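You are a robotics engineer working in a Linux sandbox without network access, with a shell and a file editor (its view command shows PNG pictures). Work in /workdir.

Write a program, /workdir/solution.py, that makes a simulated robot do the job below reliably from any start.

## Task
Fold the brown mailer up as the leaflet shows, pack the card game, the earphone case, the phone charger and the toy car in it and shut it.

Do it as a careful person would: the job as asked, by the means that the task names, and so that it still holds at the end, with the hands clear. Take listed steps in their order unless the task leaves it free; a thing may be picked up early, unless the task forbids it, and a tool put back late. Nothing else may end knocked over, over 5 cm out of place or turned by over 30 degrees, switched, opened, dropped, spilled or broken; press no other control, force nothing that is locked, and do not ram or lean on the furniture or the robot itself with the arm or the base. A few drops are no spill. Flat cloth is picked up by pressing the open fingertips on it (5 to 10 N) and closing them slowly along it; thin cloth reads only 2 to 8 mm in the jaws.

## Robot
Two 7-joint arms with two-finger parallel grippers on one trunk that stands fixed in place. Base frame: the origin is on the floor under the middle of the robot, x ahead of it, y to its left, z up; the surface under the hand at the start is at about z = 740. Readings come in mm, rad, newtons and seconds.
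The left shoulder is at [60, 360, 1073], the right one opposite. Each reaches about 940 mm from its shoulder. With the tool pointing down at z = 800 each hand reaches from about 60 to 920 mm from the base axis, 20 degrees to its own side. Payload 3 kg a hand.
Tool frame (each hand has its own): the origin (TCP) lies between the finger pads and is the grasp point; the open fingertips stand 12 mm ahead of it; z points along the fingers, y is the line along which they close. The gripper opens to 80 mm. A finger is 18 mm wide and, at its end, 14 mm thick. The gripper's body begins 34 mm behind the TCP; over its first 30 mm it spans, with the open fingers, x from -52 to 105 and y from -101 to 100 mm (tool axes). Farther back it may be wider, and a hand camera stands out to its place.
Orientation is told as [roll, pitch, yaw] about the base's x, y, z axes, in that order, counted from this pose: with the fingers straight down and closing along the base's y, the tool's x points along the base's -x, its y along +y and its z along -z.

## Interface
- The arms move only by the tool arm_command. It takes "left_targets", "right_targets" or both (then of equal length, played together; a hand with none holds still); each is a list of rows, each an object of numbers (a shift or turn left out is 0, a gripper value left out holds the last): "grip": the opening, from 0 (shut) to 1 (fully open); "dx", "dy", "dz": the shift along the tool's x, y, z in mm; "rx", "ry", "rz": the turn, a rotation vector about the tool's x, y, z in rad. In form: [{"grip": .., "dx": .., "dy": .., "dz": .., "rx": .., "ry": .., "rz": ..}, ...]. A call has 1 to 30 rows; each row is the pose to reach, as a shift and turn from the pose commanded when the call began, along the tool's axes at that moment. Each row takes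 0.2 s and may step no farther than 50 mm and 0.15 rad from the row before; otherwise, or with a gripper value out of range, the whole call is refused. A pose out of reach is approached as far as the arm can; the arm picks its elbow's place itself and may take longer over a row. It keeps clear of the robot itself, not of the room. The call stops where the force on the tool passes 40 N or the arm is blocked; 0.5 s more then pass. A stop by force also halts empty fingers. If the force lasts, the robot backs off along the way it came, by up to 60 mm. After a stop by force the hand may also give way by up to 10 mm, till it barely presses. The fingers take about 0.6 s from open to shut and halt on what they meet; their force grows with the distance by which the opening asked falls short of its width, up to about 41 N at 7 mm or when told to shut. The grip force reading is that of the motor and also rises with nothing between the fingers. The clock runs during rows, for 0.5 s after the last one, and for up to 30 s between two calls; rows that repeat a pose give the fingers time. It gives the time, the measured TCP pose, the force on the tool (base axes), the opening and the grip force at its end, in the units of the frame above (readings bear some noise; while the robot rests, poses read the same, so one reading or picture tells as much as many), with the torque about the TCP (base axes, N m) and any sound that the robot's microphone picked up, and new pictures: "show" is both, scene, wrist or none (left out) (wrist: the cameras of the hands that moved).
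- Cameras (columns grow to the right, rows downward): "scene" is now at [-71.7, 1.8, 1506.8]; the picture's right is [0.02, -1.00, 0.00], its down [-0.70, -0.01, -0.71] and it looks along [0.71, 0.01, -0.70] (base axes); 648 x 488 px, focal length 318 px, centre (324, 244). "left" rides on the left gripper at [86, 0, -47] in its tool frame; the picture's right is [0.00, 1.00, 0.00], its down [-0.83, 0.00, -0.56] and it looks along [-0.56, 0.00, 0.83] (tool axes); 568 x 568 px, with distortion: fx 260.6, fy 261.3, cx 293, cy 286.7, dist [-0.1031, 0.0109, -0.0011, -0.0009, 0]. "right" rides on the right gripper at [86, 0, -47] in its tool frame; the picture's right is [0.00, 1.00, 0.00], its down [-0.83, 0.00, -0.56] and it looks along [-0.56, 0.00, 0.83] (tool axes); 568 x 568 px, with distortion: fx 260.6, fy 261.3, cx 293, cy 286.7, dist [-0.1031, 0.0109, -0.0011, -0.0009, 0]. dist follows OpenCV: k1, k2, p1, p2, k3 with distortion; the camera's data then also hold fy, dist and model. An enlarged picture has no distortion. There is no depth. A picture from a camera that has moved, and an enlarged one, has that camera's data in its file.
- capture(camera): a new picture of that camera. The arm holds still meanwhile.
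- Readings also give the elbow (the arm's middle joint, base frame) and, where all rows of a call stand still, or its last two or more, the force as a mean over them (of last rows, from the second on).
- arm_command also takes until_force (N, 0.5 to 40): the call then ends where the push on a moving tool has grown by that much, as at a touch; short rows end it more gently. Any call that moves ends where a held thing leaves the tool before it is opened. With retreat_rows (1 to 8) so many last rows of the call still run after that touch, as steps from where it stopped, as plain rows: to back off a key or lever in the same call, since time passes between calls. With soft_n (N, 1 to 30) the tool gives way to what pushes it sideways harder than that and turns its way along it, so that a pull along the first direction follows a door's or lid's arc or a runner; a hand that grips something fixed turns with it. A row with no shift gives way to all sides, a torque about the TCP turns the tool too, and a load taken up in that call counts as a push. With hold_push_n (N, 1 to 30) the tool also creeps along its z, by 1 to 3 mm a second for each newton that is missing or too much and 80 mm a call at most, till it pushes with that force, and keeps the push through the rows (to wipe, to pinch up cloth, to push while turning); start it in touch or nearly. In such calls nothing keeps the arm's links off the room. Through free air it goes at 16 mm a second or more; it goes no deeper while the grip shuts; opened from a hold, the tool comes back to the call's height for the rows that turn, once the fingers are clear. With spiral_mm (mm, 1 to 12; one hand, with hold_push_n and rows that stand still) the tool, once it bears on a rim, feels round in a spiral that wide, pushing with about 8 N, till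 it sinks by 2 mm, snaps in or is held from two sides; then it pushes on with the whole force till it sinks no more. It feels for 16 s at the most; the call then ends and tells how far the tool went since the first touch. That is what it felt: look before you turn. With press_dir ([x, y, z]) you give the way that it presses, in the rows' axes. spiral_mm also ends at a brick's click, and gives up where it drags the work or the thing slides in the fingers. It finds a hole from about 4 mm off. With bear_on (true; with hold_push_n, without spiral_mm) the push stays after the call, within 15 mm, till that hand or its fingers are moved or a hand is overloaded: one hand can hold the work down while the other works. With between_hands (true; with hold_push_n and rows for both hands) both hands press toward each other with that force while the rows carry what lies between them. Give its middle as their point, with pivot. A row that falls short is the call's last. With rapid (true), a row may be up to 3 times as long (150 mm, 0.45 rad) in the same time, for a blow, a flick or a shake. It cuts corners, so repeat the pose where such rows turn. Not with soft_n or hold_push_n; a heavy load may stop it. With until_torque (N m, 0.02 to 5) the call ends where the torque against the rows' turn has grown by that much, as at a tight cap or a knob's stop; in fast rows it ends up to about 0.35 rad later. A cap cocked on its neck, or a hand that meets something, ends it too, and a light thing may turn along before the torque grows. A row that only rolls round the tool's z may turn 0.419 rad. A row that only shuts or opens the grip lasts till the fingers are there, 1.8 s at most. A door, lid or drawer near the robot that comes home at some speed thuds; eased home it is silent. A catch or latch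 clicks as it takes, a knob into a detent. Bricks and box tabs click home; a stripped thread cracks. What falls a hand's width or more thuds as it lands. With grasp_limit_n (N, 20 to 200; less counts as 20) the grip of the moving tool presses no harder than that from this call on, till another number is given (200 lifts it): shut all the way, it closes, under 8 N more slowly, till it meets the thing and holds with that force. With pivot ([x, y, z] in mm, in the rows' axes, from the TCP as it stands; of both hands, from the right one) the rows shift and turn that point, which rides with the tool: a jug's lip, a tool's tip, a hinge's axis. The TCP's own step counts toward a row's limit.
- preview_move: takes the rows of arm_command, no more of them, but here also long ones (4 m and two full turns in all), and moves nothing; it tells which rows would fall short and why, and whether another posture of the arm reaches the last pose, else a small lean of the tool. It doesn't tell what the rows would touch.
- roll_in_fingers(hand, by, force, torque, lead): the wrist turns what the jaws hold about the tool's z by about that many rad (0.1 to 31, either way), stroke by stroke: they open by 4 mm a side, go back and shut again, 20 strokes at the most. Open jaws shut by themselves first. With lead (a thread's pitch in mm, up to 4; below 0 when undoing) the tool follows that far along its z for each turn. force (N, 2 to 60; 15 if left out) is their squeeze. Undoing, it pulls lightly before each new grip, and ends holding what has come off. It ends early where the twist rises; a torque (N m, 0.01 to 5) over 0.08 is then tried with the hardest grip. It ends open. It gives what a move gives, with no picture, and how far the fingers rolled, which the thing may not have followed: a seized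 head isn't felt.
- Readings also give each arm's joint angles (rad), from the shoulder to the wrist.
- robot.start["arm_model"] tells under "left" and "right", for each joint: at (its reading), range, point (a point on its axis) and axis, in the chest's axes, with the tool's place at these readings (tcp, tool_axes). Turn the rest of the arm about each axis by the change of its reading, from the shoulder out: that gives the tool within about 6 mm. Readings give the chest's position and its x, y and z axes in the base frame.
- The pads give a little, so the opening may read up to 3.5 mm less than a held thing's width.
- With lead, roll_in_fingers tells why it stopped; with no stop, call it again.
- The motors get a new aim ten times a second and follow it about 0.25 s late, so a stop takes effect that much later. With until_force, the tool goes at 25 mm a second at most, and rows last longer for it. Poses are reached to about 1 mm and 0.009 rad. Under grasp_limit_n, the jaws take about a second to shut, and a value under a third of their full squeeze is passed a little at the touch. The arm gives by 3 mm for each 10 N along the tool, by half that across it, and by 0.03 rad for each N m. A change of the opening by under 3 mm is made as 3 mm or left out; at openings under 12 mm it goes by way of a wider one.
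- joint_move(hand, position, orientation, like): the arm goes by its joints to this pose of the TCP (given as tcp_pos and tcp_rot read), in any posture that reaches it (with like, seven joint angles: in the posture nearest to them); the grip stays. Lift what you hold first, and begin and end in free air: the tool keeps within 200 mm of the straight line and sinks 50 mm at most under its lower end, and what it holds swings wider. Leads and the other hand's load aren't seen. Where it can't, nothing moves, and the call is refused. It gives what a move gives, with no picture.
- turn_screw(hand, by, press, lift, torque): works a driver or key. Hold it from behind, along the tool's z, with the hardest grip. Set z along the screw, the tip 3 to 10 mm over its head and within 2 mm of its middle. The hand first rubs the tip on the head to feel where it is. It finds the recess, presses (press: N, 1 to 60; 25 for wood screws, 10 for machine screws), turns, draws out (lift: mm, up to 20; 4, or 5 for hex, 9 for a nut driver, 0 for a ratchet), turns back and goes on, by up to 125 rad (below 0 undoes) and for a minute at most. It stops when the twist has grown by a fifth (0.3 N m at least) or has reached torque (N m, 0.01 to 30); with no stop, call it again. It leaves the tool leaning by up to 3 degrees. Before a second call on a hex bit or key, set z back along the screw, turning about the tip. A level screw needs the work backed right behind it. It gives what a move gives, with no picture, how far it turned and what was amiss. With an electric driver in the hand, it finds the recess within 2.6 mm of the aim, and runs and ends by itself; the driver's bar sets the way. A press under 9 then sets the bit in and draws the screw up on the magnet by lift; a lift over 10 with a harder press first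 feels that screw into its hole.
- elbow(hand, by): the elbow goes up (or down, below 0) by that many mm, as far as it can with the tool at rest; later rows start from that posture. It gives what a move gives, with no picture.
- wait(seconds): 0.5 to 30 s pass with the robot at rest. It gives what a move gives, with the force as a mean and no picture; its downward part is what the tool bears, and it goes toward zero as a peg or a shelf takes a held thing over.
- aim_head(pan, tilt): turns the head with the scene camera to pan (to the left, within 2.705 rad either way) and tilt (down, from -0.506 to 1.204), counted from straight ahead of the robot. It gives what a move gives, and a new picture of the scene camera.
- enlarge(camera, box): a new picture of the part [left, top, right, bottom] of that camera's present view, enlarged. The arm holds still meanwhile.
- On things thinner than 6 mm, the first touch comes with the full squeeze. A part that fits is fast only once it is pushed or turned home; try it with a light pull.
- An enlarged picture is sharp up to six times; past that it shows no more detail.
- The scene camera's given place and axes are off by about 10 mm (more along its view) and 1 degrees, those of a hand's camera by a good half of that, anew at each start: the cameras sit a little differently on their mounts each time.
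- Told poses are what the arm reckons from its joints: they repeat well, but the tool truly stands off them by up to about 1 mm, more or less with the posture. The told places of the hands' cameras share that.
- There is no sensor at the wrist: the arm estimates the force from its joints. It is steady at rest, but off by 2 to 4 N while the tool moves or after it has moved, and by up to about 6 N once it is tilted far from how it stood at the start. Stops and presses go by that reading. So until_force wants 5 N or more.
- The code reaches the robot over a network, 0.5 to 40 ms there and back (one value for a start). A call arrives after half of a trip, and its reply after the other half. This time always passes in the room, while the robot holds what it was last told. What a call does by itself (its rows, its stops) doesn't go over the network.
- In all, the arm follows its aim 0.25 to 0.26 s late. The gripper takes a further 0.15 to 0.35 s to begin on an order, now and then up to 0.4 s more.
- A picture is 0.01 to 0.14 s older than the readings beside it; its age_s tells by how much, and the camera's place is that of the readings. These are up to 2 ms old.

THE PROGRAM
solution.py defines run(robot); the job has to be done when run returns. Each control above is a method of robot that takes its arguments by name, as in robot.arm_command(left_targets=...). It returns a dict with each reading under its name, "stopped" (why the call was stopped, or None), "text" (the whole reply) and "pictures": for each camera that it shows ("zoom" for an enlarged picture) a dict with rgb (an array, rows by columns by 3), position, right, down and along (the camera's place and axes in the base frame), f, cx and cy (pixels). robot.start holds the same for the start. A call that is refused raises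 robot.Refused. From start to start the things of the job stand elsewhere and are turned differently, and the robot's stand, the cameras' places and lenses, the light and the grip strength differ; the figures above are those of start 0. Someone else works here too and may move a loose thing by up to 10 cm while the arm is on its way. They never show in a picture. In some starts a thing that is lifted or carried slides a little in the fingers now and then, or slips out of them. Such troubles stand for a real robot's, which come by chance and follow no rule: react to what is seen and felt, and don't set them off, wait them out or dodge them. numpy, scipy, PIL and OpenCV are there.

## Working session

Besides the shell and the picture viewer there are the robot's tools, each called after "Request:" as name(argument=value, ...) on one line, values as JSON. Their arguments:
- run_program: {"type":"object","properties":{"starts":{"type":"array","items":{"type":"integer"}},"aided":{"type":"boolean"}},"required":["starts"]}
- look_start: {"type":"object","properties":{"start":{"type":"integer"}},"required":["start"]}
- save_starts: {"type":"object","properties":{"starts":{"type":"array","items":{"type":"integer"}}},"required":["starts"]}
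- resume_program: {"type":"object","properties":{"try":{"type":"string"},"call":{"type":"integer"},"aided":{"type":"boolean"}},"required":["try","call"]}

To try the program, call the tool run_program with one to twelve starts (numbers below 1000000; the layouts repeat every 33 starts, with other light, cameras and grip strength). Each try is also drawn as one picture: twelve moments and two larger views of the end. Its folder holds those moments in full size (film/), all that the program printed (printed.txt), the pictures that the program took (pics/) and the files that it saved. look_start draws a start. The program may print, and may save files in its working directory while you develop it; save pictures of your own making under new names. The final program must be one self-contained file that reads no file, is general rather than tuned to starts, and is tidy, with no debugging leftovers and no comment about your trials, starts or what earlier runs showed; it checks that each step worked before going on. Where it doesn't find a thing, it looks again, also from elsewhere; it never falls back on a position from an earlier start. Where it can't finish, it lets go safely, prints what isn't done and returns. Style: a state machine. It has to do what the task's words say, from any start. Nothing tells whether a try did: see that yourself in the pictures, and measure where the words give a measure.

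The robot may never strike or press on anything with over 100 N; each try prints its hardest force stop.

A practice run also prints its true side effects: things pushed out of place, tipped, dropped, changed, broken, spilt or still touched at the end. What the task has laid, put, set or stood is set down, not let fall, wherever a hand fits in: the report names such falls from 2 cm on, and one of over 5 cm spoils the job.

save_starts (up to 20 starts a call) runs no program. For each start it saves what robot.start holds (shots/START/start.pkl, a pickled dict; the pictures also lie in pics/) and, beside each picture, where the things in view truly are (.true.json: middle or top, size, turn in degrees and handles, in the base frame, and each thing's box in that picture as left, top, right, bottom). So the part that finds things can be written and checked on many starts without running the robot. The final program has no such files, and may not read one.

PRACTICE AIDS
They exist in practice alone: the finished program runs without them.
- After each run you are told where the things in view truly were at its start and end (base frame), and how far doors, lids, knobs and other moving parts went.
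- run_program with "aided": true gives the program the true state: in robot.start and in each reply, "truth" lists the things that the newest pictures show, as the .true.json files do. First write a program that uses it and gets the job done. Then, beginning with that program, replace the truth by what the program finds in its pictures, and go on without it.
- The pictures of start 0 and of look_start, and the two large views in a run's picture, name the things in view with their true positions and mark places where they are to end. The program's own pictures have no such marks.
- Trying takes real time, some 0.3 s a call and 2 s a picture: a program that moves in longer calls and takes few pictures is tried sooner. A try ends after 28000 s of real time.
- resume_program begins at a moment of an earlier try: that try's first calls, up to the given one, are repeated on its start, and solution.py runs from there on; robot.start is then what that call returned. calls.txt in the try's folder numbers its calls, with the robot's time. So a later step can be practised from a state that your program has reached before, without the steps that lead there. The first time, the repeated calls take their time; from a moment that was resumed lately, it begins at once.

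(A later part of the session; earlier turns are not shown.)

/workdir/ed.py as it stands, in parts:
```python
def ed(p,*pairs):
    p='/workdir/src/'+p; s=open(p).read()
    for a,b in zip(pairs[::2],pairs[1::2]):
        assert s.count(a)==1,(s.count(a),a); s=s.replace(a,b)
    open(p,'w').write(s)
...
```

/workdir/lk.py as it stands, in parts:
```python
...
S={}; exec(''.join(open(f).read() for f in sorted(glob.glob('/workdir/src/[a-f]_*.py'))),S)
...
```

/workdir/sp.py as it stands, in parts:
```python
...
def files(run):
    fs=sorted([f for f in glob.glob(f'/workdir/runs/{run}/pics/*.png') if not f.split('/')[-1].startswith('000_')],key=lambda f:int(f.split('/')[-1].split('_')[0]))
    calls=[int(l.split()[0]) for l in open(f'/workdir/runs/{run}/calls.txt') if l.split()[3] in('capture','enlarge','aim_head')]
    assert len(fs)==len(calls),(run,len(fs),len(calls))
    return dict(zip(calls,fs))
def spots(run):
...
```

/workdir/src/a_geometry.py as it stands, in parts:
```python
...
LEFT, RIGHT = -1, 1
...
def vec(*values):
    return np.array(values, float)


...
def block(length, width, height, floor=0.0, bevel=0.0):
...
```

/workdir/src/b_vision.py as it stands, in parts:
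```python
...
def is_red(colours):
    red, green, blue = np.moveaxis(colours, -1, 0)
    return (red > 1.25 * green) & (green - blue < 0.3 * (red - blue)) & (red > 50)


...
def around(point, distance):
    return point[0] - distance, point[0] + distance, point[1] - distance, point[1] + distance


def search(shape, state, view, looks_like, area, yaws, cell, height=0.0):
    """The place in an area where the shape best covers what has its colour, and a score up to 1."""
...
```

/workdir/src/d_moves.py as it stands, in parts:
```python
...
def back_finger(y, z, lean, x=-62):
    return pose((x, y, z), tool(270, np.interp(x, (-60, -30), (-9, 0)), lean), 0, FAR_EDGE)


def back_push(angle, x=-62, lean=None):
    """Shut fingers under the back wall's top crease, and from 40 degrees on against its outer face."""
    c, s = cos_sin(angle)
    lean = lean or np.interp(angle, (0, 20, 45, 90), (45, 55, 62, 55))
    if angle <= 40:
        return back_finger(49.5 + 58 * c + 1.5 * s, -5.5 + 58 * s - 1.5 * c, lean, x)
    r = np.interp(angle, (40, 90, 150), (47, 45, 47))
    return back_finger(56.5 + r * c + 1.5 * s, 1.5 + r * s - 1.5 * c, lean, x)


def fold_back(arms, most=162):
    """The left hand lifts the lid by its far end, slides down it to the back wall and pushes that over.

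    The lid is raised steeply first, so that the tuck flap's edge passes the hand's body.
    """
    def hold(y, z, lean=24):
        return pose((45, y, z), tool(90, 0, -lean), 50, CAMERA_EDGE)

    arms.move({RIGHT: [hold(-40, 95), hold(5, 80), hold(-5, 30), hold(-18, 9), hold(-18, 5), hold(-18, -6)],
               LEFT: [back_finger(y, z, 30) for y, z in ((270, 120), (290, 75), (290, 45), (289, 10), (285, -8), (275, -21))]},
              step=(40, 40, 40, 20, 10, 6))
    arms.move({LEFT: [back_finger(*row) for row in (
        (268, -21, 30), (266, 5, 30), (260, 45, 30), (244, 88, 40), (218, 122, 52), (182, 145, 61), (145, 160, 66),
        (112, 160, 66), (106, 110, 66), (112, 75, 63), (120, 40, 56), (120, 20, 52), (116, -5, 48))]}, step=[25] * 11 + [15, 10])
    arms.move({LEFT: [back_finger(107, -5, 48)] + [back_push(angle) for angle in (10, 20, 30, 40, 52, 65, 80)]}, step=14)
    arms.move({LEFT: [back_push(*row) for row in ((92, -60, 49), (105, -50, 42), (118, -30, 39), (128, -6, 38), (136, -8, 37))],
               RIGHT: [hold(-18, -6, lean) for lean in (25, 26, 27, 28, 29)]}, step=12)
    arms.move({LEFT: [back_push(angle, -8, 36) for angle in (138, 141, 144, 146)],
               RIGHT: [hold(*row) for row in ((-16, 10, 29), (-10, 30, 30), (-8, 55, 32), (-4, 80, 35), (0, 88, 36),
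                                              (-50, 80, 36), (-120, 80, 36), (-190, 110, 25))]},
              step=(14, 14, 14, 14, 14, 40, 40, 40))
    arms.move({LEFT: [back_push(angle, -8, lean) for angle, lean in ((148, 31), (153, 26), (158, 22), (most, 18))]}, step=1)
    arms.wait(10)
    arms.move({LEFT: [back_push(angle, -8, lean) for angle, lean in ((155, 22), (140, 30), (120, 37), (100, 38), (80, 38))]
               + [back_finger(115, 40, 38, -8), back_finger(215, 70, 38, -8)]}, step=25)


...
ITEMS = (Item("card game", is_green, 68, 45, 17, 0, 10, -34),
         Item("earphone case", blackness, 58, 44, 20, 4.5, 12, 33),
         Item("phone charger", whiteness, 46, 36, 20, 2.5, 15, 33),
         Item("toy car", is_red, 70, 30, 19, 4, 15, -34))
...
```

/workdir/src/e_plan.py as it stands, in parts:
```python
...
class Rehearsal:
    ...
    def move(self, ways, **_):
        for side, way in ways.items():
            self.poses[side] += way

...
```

```bash
cd /workdir; python - <<'E'
from ed import *
ed('d_moves.py','''(106, 110, 66), (112, 75, 63), (120, 40, 56), (120, 20, 52), (116, -5, 48))]}, step=[25] * 11 + [15, 10])
    arms.move({LEFT: [back_finger(107, -5, 48)] + [back_push(angle) for angle in (10, 20, 30, 40, 52, 65, 80)]}, step=14)
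''','''(106, 110, 66), (112, 75, 63), (120, 40, 58), (117, 10, 57))]}, step=[25] * 11 + [12])
    arms.move({LEFT: [back_push(angle) for angle in (15, 28, 40, 52, 65, 80)]}, step=14)
''','''np.interp(angle, (0, 20, 45, 90), (45, 55, 62, 55))''','''np.interp(angle, (15, 45, 90), (57, 62, 55))''')
E
cat sp.py; python - <<'E'
from sp import *
import subprocess
fs=[]
for run,cs in (('045_start40',(319,321)),('045_start42',(315,317)),('045_start36',(241,249,253,259))):
    F=files(run); fs+=[F[c] for c in cs]
print(fs); subprocess.run(['python','mont.py','4','480']+[f if isinstance(f,str) else f[0] for f in fs])
E
```

```text
"""dataset of spot calls: spots() -> dicts with run,n,name,found,truth,view(),inbox,box"""
import re,glob,pickle,base64,ast,numpy as np
from lk import S,pic
def files(run):
    fs=sorted([f for f in glob.glob(f'/workdir/runs/{run}/pics/*.png') if not f.split('/')[-1].startswith('000_')],key=lambda f:int(f.split('/')[-1].split('_')[0]))
    calls=[int(l.split()[0]) for l in open(f'/workdir/runs/{run}/calls.txt') if l.split()[3] in('capture','enlarge','aim_head')]
    assert len(fs)==len(calls),(run,len(fs),len(calls))
    return dict(zip(calls,fs))
def spots(run):
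    F=files(run); sts=[pickle.loads(base64.b64decode(l.split()[2])) for l in open(f'/workdir/runs/{run}/states.txt')]; cams=sts[-1][2]; tray=sts[-1][1]['tray']
    last=None; box=None; packed=0
    for l in open(f'/workdir/runs/{run}/log.txt'):
        m=re.match(r'PACK (\d)? ?#',l)
        if m: packed=int(m.group(1) or 0)
        m=re.match(r'\s+look #(\d+).* x=(\S+) y=(\S+) yaw=(\S+) \| ERR (\S+) (\S+) (\S+)',l)
        if m: last=int(m.group(1)); g=np.array(m.groups()[1:],float); box=g[:3]+g[3:]
        m=re.match(r'\s+spot #(\d+) (card game|earphone case|toy car|phone charger) (None|\[.*?\]) (?:SIDE )?(\(.*?\)|None)',l)
        if not m: continue
        n=int(m.group(1)); inbox=n==last; f=F[n-2 if inbox else n]; nm=f.split('_')[-1][:-4]
        def view(f=f,nm=nm):
            c=S['Camera'](nm); vars(c).update(cams[nm]); return S['View'](c,pic(f))
        yield dict(run=run,n=n,name=m.group(2),found=None if m.group(3)=='None' else np.array(m.group(3)[1:-1].split(),float),truth=ast.literal_eval(m.group(4)),view=view,inbox=inbox,box=box,file=f,tray=tray,packed=packed)
RUNS=[r.split('/')[-1] for r in sorted(glob.glob('/workdir/runs/04[02-9]_start*')+glob.glob('/workdir/runs/05*_start*'))]
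['/workdir/runs/045_start40/pics/362_left.png', '/workdir/runs/045_start40/pics/364_left.png', '/workdir/runs/045_start42/pics/356_right.png', '/workdir/runs/045_start42/pics/358_right.png', '/workdir/runs/045_start36/pics/278_right.png', '/workdir/runs/045_start36/pics/287_right.png', '/workdir/runs/045_start36/pics/291_right.png', '/workdir/runs/045_start36/pics/297_right.png']
```

View /workdir/pics/m.png

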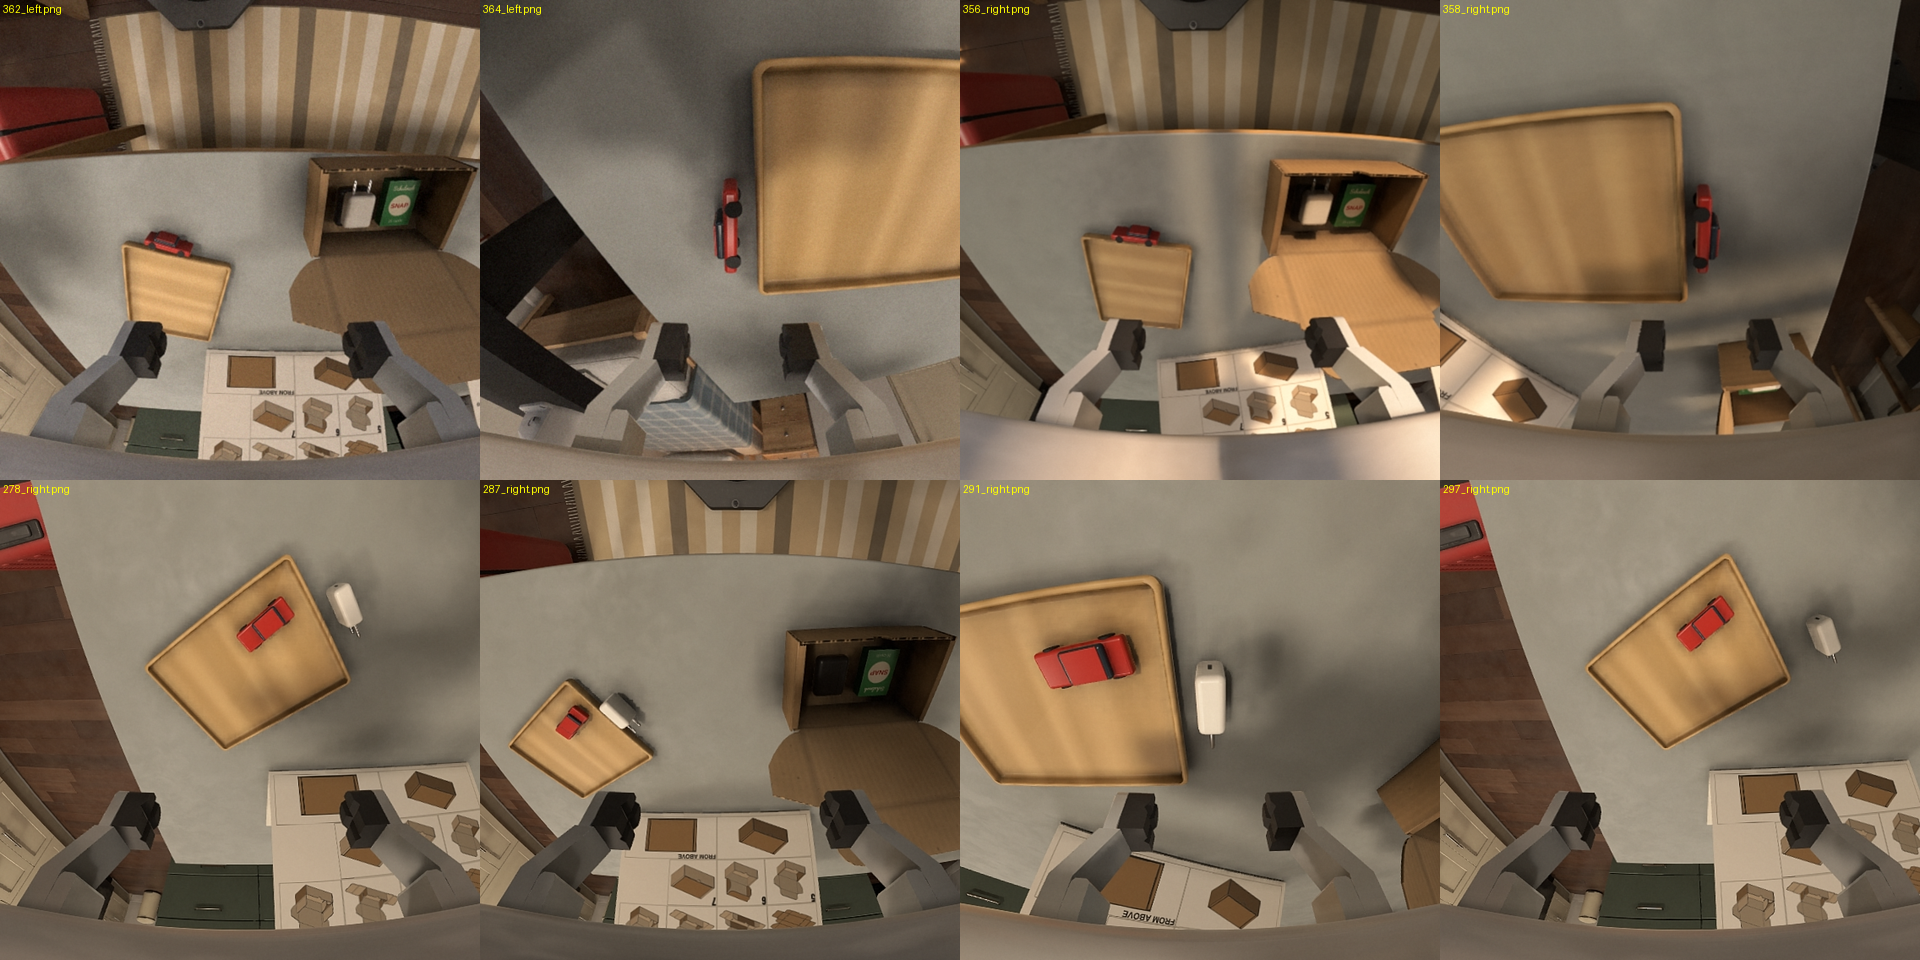

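```bash
cd /workdir; sed -n '1,/^def spot/p' src/b_vision.py; cat lk.py | head -30
```

```text
# ---------------------------------------------------------------- vision

SURE = 0.55


class Camera:
    """What is learnt about a camera: how it sits off its told place (shift, then turn), and its colour gains."""

    def __init__(self, name):
        self.name, self.mount, self.gains = name, np.zeros(6), np.ones(3, np.float32)


class View:
    """One picture of a camera. Of a hand's picture only the part above the fingers is used."""

    def __init__(self, camera, picture):
        self.camera = camera
        self.position = np.array(picture["position"], float)
        self.axes = np.array([picture[name] for name in ("right", "down", "along")], float)
        self.focal = vec(picture["f"], picture.get("fy", picture["f"]))
        self.centre = vec(picture["cx"], picture["cy"])
        self.distortion = vec(0, 0, 0, 0, 0) if picture.get("dist") is None else vec(*picture["dist"])
        self.rgb = cv2.GaussianBlur(np.asarray(picture["rgb"], np.float32), (0, 0), 0.7)
        if camera.name != "scene":
            self.rgb = self.rgb[:int(self.centre[1] + 0.26 * self.focal[1])]

    def balance(self, area):
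        """Sets the camera's gains so that the table, the least warm colour in the area, is grey and 100 bright."""
        colours = self.from_above(area, 15).reshape(-1, 3)
        colours = colours[colours.min(1) > 20]
        if len(colours) > 30:
            colours = colours[np.abs(warmth(colours) - np.percentile(warmth(colours), 12)) < 0.1]
            tint = np.median(colours / colours.mean(1, keepdims=True), 0)
            self.camera.gains *= 100 / (tint * np.median(colours.mean(1)))

    def in_frame(self, place):
        """The same view for use with x and y in a thing's frame."""
        view = copy(self)
        view.position, view.axes = vec(*into_frame(self.position, place), self.position[2]), self.axes @ turn(z=place[2])
        return view

    def eye(self):
        return self.position + self.camera.mount[:3] @ self.axes

    def project(self, points):
        """Where points lie in the picture, in pixels from its centre and without distortion."""
        local = (points - self.eye()) @ self.axes.T @ turn(*self.camera.mount[3:])
        return local[..., :2] / np.maximum(local[..., 2:], 10) * self.focal

    def colours(self, spots):
        """The colours at a table of such spots; black outside the picture."""
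        k1, k2, p1, p2, k3 = self.distortion
        x, y = np.moveaxis(np.clip(spots / self.focal, -2, 2), -1, 0)
        r2 = x * x + y * y
        gain = 1 + r2 * (k1 + r2 * (k2 + r2 * k3))
        bent = np.stack([x * gain + 2 * p1 * x * y + p2 * (r2 + 2 * x * x),
                         y * gain + 2 * p2 * x * y + p1 * (r2 + 2 * y * y)], -1)
        pixels = (bent * self.focal + self.centre - 0.5).astype(np.float32)
        colours = cv2.remap(self.rgb, pixels.reshape(len(pixels), -1, 2), None, cv2.INTER_LINEAR)
        return colours.reshape(*spots.shape[:-1], 3) * self.camera.gains

    def from_above(self, area, cell, height=0.0):
        """The picture as a map of a level plane. The area is x0, x1, y0, y1; rows run along y."""
        x, y = np.meshgrid(np.arange(*area[:2], cell), np.arange(*area[2:], cell))
        return self.colours(self.project(np.stack([x, y, np.full(x.shape, TABLE_Z + height)], -1)))


def warmth(colours):
    return (colours[..., 0] - colours[..., 2]) / (colours[..., 0] + colours[..., 2] + 8)


def is_brown(colours):
    red, green, blue = np.moveaxis(colours, -1, 0)
    return (warmth(colours) > 0.13) & (green > 0.55 * red) & (green < red)


def is_green(colours):
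    red, green, blue = np.moveaxis(colours, -1, 0)
    return (green > 1.15 * red) & (green > 1.04 * blue)


def is_red(colours):
    red, green, blue = np.moveaxis(colours, -1, 0)
    return (red > 1.25 * green) & (green - blue < 0.3 * (red - blue)) & (red > 50)


def blackness(colours):
    return np.clip((105 - colours.max(-1)) / 45, 0, 1) * (np.abs(warmth(colours)) < 0.15) * colours.any(-1)


def whiteness(colours):
    return np.clip((colours.min(-1) - 75) / 55, 0, 1) * (np.abs(warmth(colours)) < 0.18)


def around(point, distance):
    return point[0] - distance, point[0] + distance, point[1] - distance, point[1] + distance


def search(shape, state, view, looks_like, area, yaws, cell, height=0.0):
    """The place in an area where the shape best covers what has its colour, and a score up to 1."""
    eye, middle = view.eye(), vec(np.mean(area[:2]), np.mean(area[2:]))

    def shadows(yaw):
        corners = placed(shape, put_at(state, (*middle, yaw)), "corners")
        return [(eye + (c - eye) * (eye[2] - TABLE_Z - height) / (eye[2] - c[:, 2:]).clip(60))[:, :2] - middle for c in corners]

    outlines = {yaw: shadows(yaw) for yaw in yaws}
    half = int(max(np.abs(np.vstack(o)).max() for o in outlines.values()) / cell) + 7
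    wide = np.add(area, half * cell * vec(-1, 1, -1, 1))
    match = looks_like(view.from_above(wide, cell, height)).astype(np.float32)
    best = -1.0, None
    for yaw, outline in outlines.items():
        inside = np.zeros((2 * half + 1,) * 2, np.uint8)
        for corners in outline:
            cv2.fillConvexPoly(inside, cv2.convexHull(np.int32((corners / cell + half) * 16)), 1, shift=4)
        ring = cv2.dilate(inside, np.ones((11, 11), np.uint8)) - inside
        scores = cv2.matchTemplate(match, np.float32(inside / inside.sum() - ring / ring.sum()), cv2.TM_CCORR)
        _, score, _, (column, row) = cv2.minMaxLoc(scores)
        if score > best[0]:
            best = score, vec(area[0] + column * cell, area[2] + row * cell, wrap(yaw))
    return best[1], best[0]


def spot(item, view, area, light=1.0):
"""offline replay of looks: looks(run) yields (n, before, loose, others, truth, views)"""
import pickle,base64,json,glob,re,numpy as np
from PIL import Image
S={}; exec(''.join(open(f).read() for f in sorted(glob.glob('/workdir/src/[a-f]_*.py'))),S)
def pic(f):
    d=json.load(open(f[:-4]+'.json')); d['rgb']=np.array(Image.open(f).convert('RGB')); return d
def looks(run):
    fs=sorted(glob.glob(f'/workdir/runs/{run}/pics/*.png'),key=lambda f:int(f.split('/')[-1].split('_')[0]))
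    names=[f.split('_')[-1][:-4] for f in fs]
    pairs=[i for i in range(len(fs)-2) if set(names[i:i+2])=={'left','right'} and (names[i+2]=='zoom' or names[i+2:i+4]==['scene','zoom'])]
    L=[pickle.loads(base64.b64decode(l)) for l in open(f'/workdir/runs/{run}/looks.txt')]
    assert len(pairs)==len(L),(run,len(pairs),len(L))
    for i,(n,before,loose,others,tr,cams) in zip(pairs,L):
        def views(i=i,cams=cams):
            out=[]
            for f,nm in zip(fs[i:i+2],names[i:i+2]):
                c=S['Camera'](nm); vars(c).update(cams[nm]); out.append(S['View'](c,pic(f)))
            return out
        yield dict(n=n,before=before,loose=loose,others=others,truth=tr,views=views,files=fs[i:i+2])
def pic_at(run,n,name=None):
    """file of the picture taken at call n (dev numbering)"""
    fs=sorted(glob.glob(f'/workdir/runs/{run}/pics/*.png'),key=lambda f:int(f.split('/')[-1].split('_')[0]))
    return [f for f in fs if abs(int(f.split('/')[-1].split('_')[0])-n)<=4 and (name is None or name in f)]
```

```bash
cd /workdir; cat > s5.py <<'E'
from sp import *
import cv2
globals().update({k:S[k] for k in ('ITEMS','search','block','around','vec','is_red','whiteness','warmth','into_frame')})
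np.set_printoptions(precision=2,suppress=True,linewidth=200)
def red2(c):
    m=is_red(c).astype(np.float32); dark=(c.max(-1)<60)&c.any(-1)
    return np.maximum(m,dark*cv2.dilate(m,np.ones((5,5))))
for run,ns in (('045_start40',(311,319,321,323)),('045_start42',(307,315,317)),('045_start36',(241,247,249,253,259,261,263))):
    for s in spots(run):
        if s['n'] in ns and s['truth'] and s['truth'][2]==90 and not s['inbox']:
            it=[i for i in ITEMS if i.name==s['name']][0]; v=s['view'](); t=vec(*s['truth'][0]); out=[]
            for f in ([it.looks_like,red2] if 'car' in it.name else [it.looks_like]):
              for w,h in ((it.width,it.height),(it.height,it.width)):
                r=[search(block(it.length,w,h,0,it.bevel),{},v,lambda c:f(c/l),around(t,20),range(0,180,10),2.5,h) for l in (1.25,1,0.82,0.68,0.55)]
                k=np.argmax([x[1] for x in r]); out.append(f"{np.array([x[1] for x in r])} e{np.linalg.norm(r[k][0][:2]-t[:2]):.0f}")
            print(run,s['n'],it.name[:3],*out)
E
OMP_NUM_THREADS=1 python s5.py
```

```text
045_start40 311 toy [0.34 0.37 0.38 0.39 0.39] e2 [0.46 0.49 0.52 0.52 0.52] e2 [0.68 0.64 0.51 0.44 0.39] e4 [0.84 0.77 0.69 0.61 0.52] e2
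045_start40 319 toy [0.43 0.65 0.74 0.78 0.79] e4 [0.43 0.66 0.76 0.8  0.8 ] e0 [0.72 0.81 0.82 0.79 0.79] e4 [0.77 0.84 0.84 0.81 0.81] e0
045_start40 321 toy [0.28 0.3  0.31 0.33 0.33] e8 [0.36 0.42 0.45 0.47 0.49] e2 [0.67 0.6  0.49 0.45 0.4 ] e4 [0.85 0.78 0.69 0.62 0.58] e0
045_start40 323 toy [0.35 0.38 0.4  0.4  0.4 ] e2 [0.46 0.52 0.54 0.54 0.54] e4 [0.69 0.64 0.52 0.45 0.4 ] e4 [0.87 0.79 0.71 0.61 0.54] e2
045_start42 307 toy [0.33 0.36 0.39 0.39 0.39] e0 [0.47 0.5  0.54 0.54 0.55] e2 [0.62 0.62 0.54 0.44 0.39] e4 [0.82 0.8  0.7  0.61 0.55] e4
045_start42 315 toy [0.39 0.64 0.71 0.73 0.74] e6 [0.42 0.69 0.76 0.78 0.79] e0 [0.69 0.78 0.78 0.77 0.75] e5 [0.69 0.85 0.83 0.82 0.79] e2
045_start42 317 toy [0.26 0.31 0.32 0.34 0.35] e2 [0.35 0.43 0.47 0.49 0.51] e2 [0.73 0.72 0.65 0.66 0.63] e6 [0.83 0.76 0.82 0.85 0.8 ] e2
045_start36 241 pho [0.27 0.44 0.42 0.33 0.26] e5 [0.33 0.56 0.56 0.45 0.3 ] e6
045_start36 247 pho [0.28 0.44 0.41 0.31 0.26] e5 [0.35 0.57 0.55 0.44 0.3 ] e6
045_start36 249 pho [0.3  0.37 0.38 0.39 0.38] e22 [0.31 0.37 0.38 0.38 0.37] e15
045_start36 253 pho [0.44 0.53 0.5  0.42 0.3 ] e6 [0.55 0.65 0.6  0.48 0.38] e4
045_start36 259 pho [0.1  0.3  0.48 0.41 0.19] e6 [0.12 0.34 0.55 0.49 0.26] e6
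045_start36 261 pho [0.23 0.34 0.32 0.29 0.34] e21 [0.23 0.33 0.33 0.31 0.36] e18
045_start36 263 pho [0.11 0.31 0.48 0.4  0.17] e6 [0.12 0.35 0.55 0.48 0.24] e6
```

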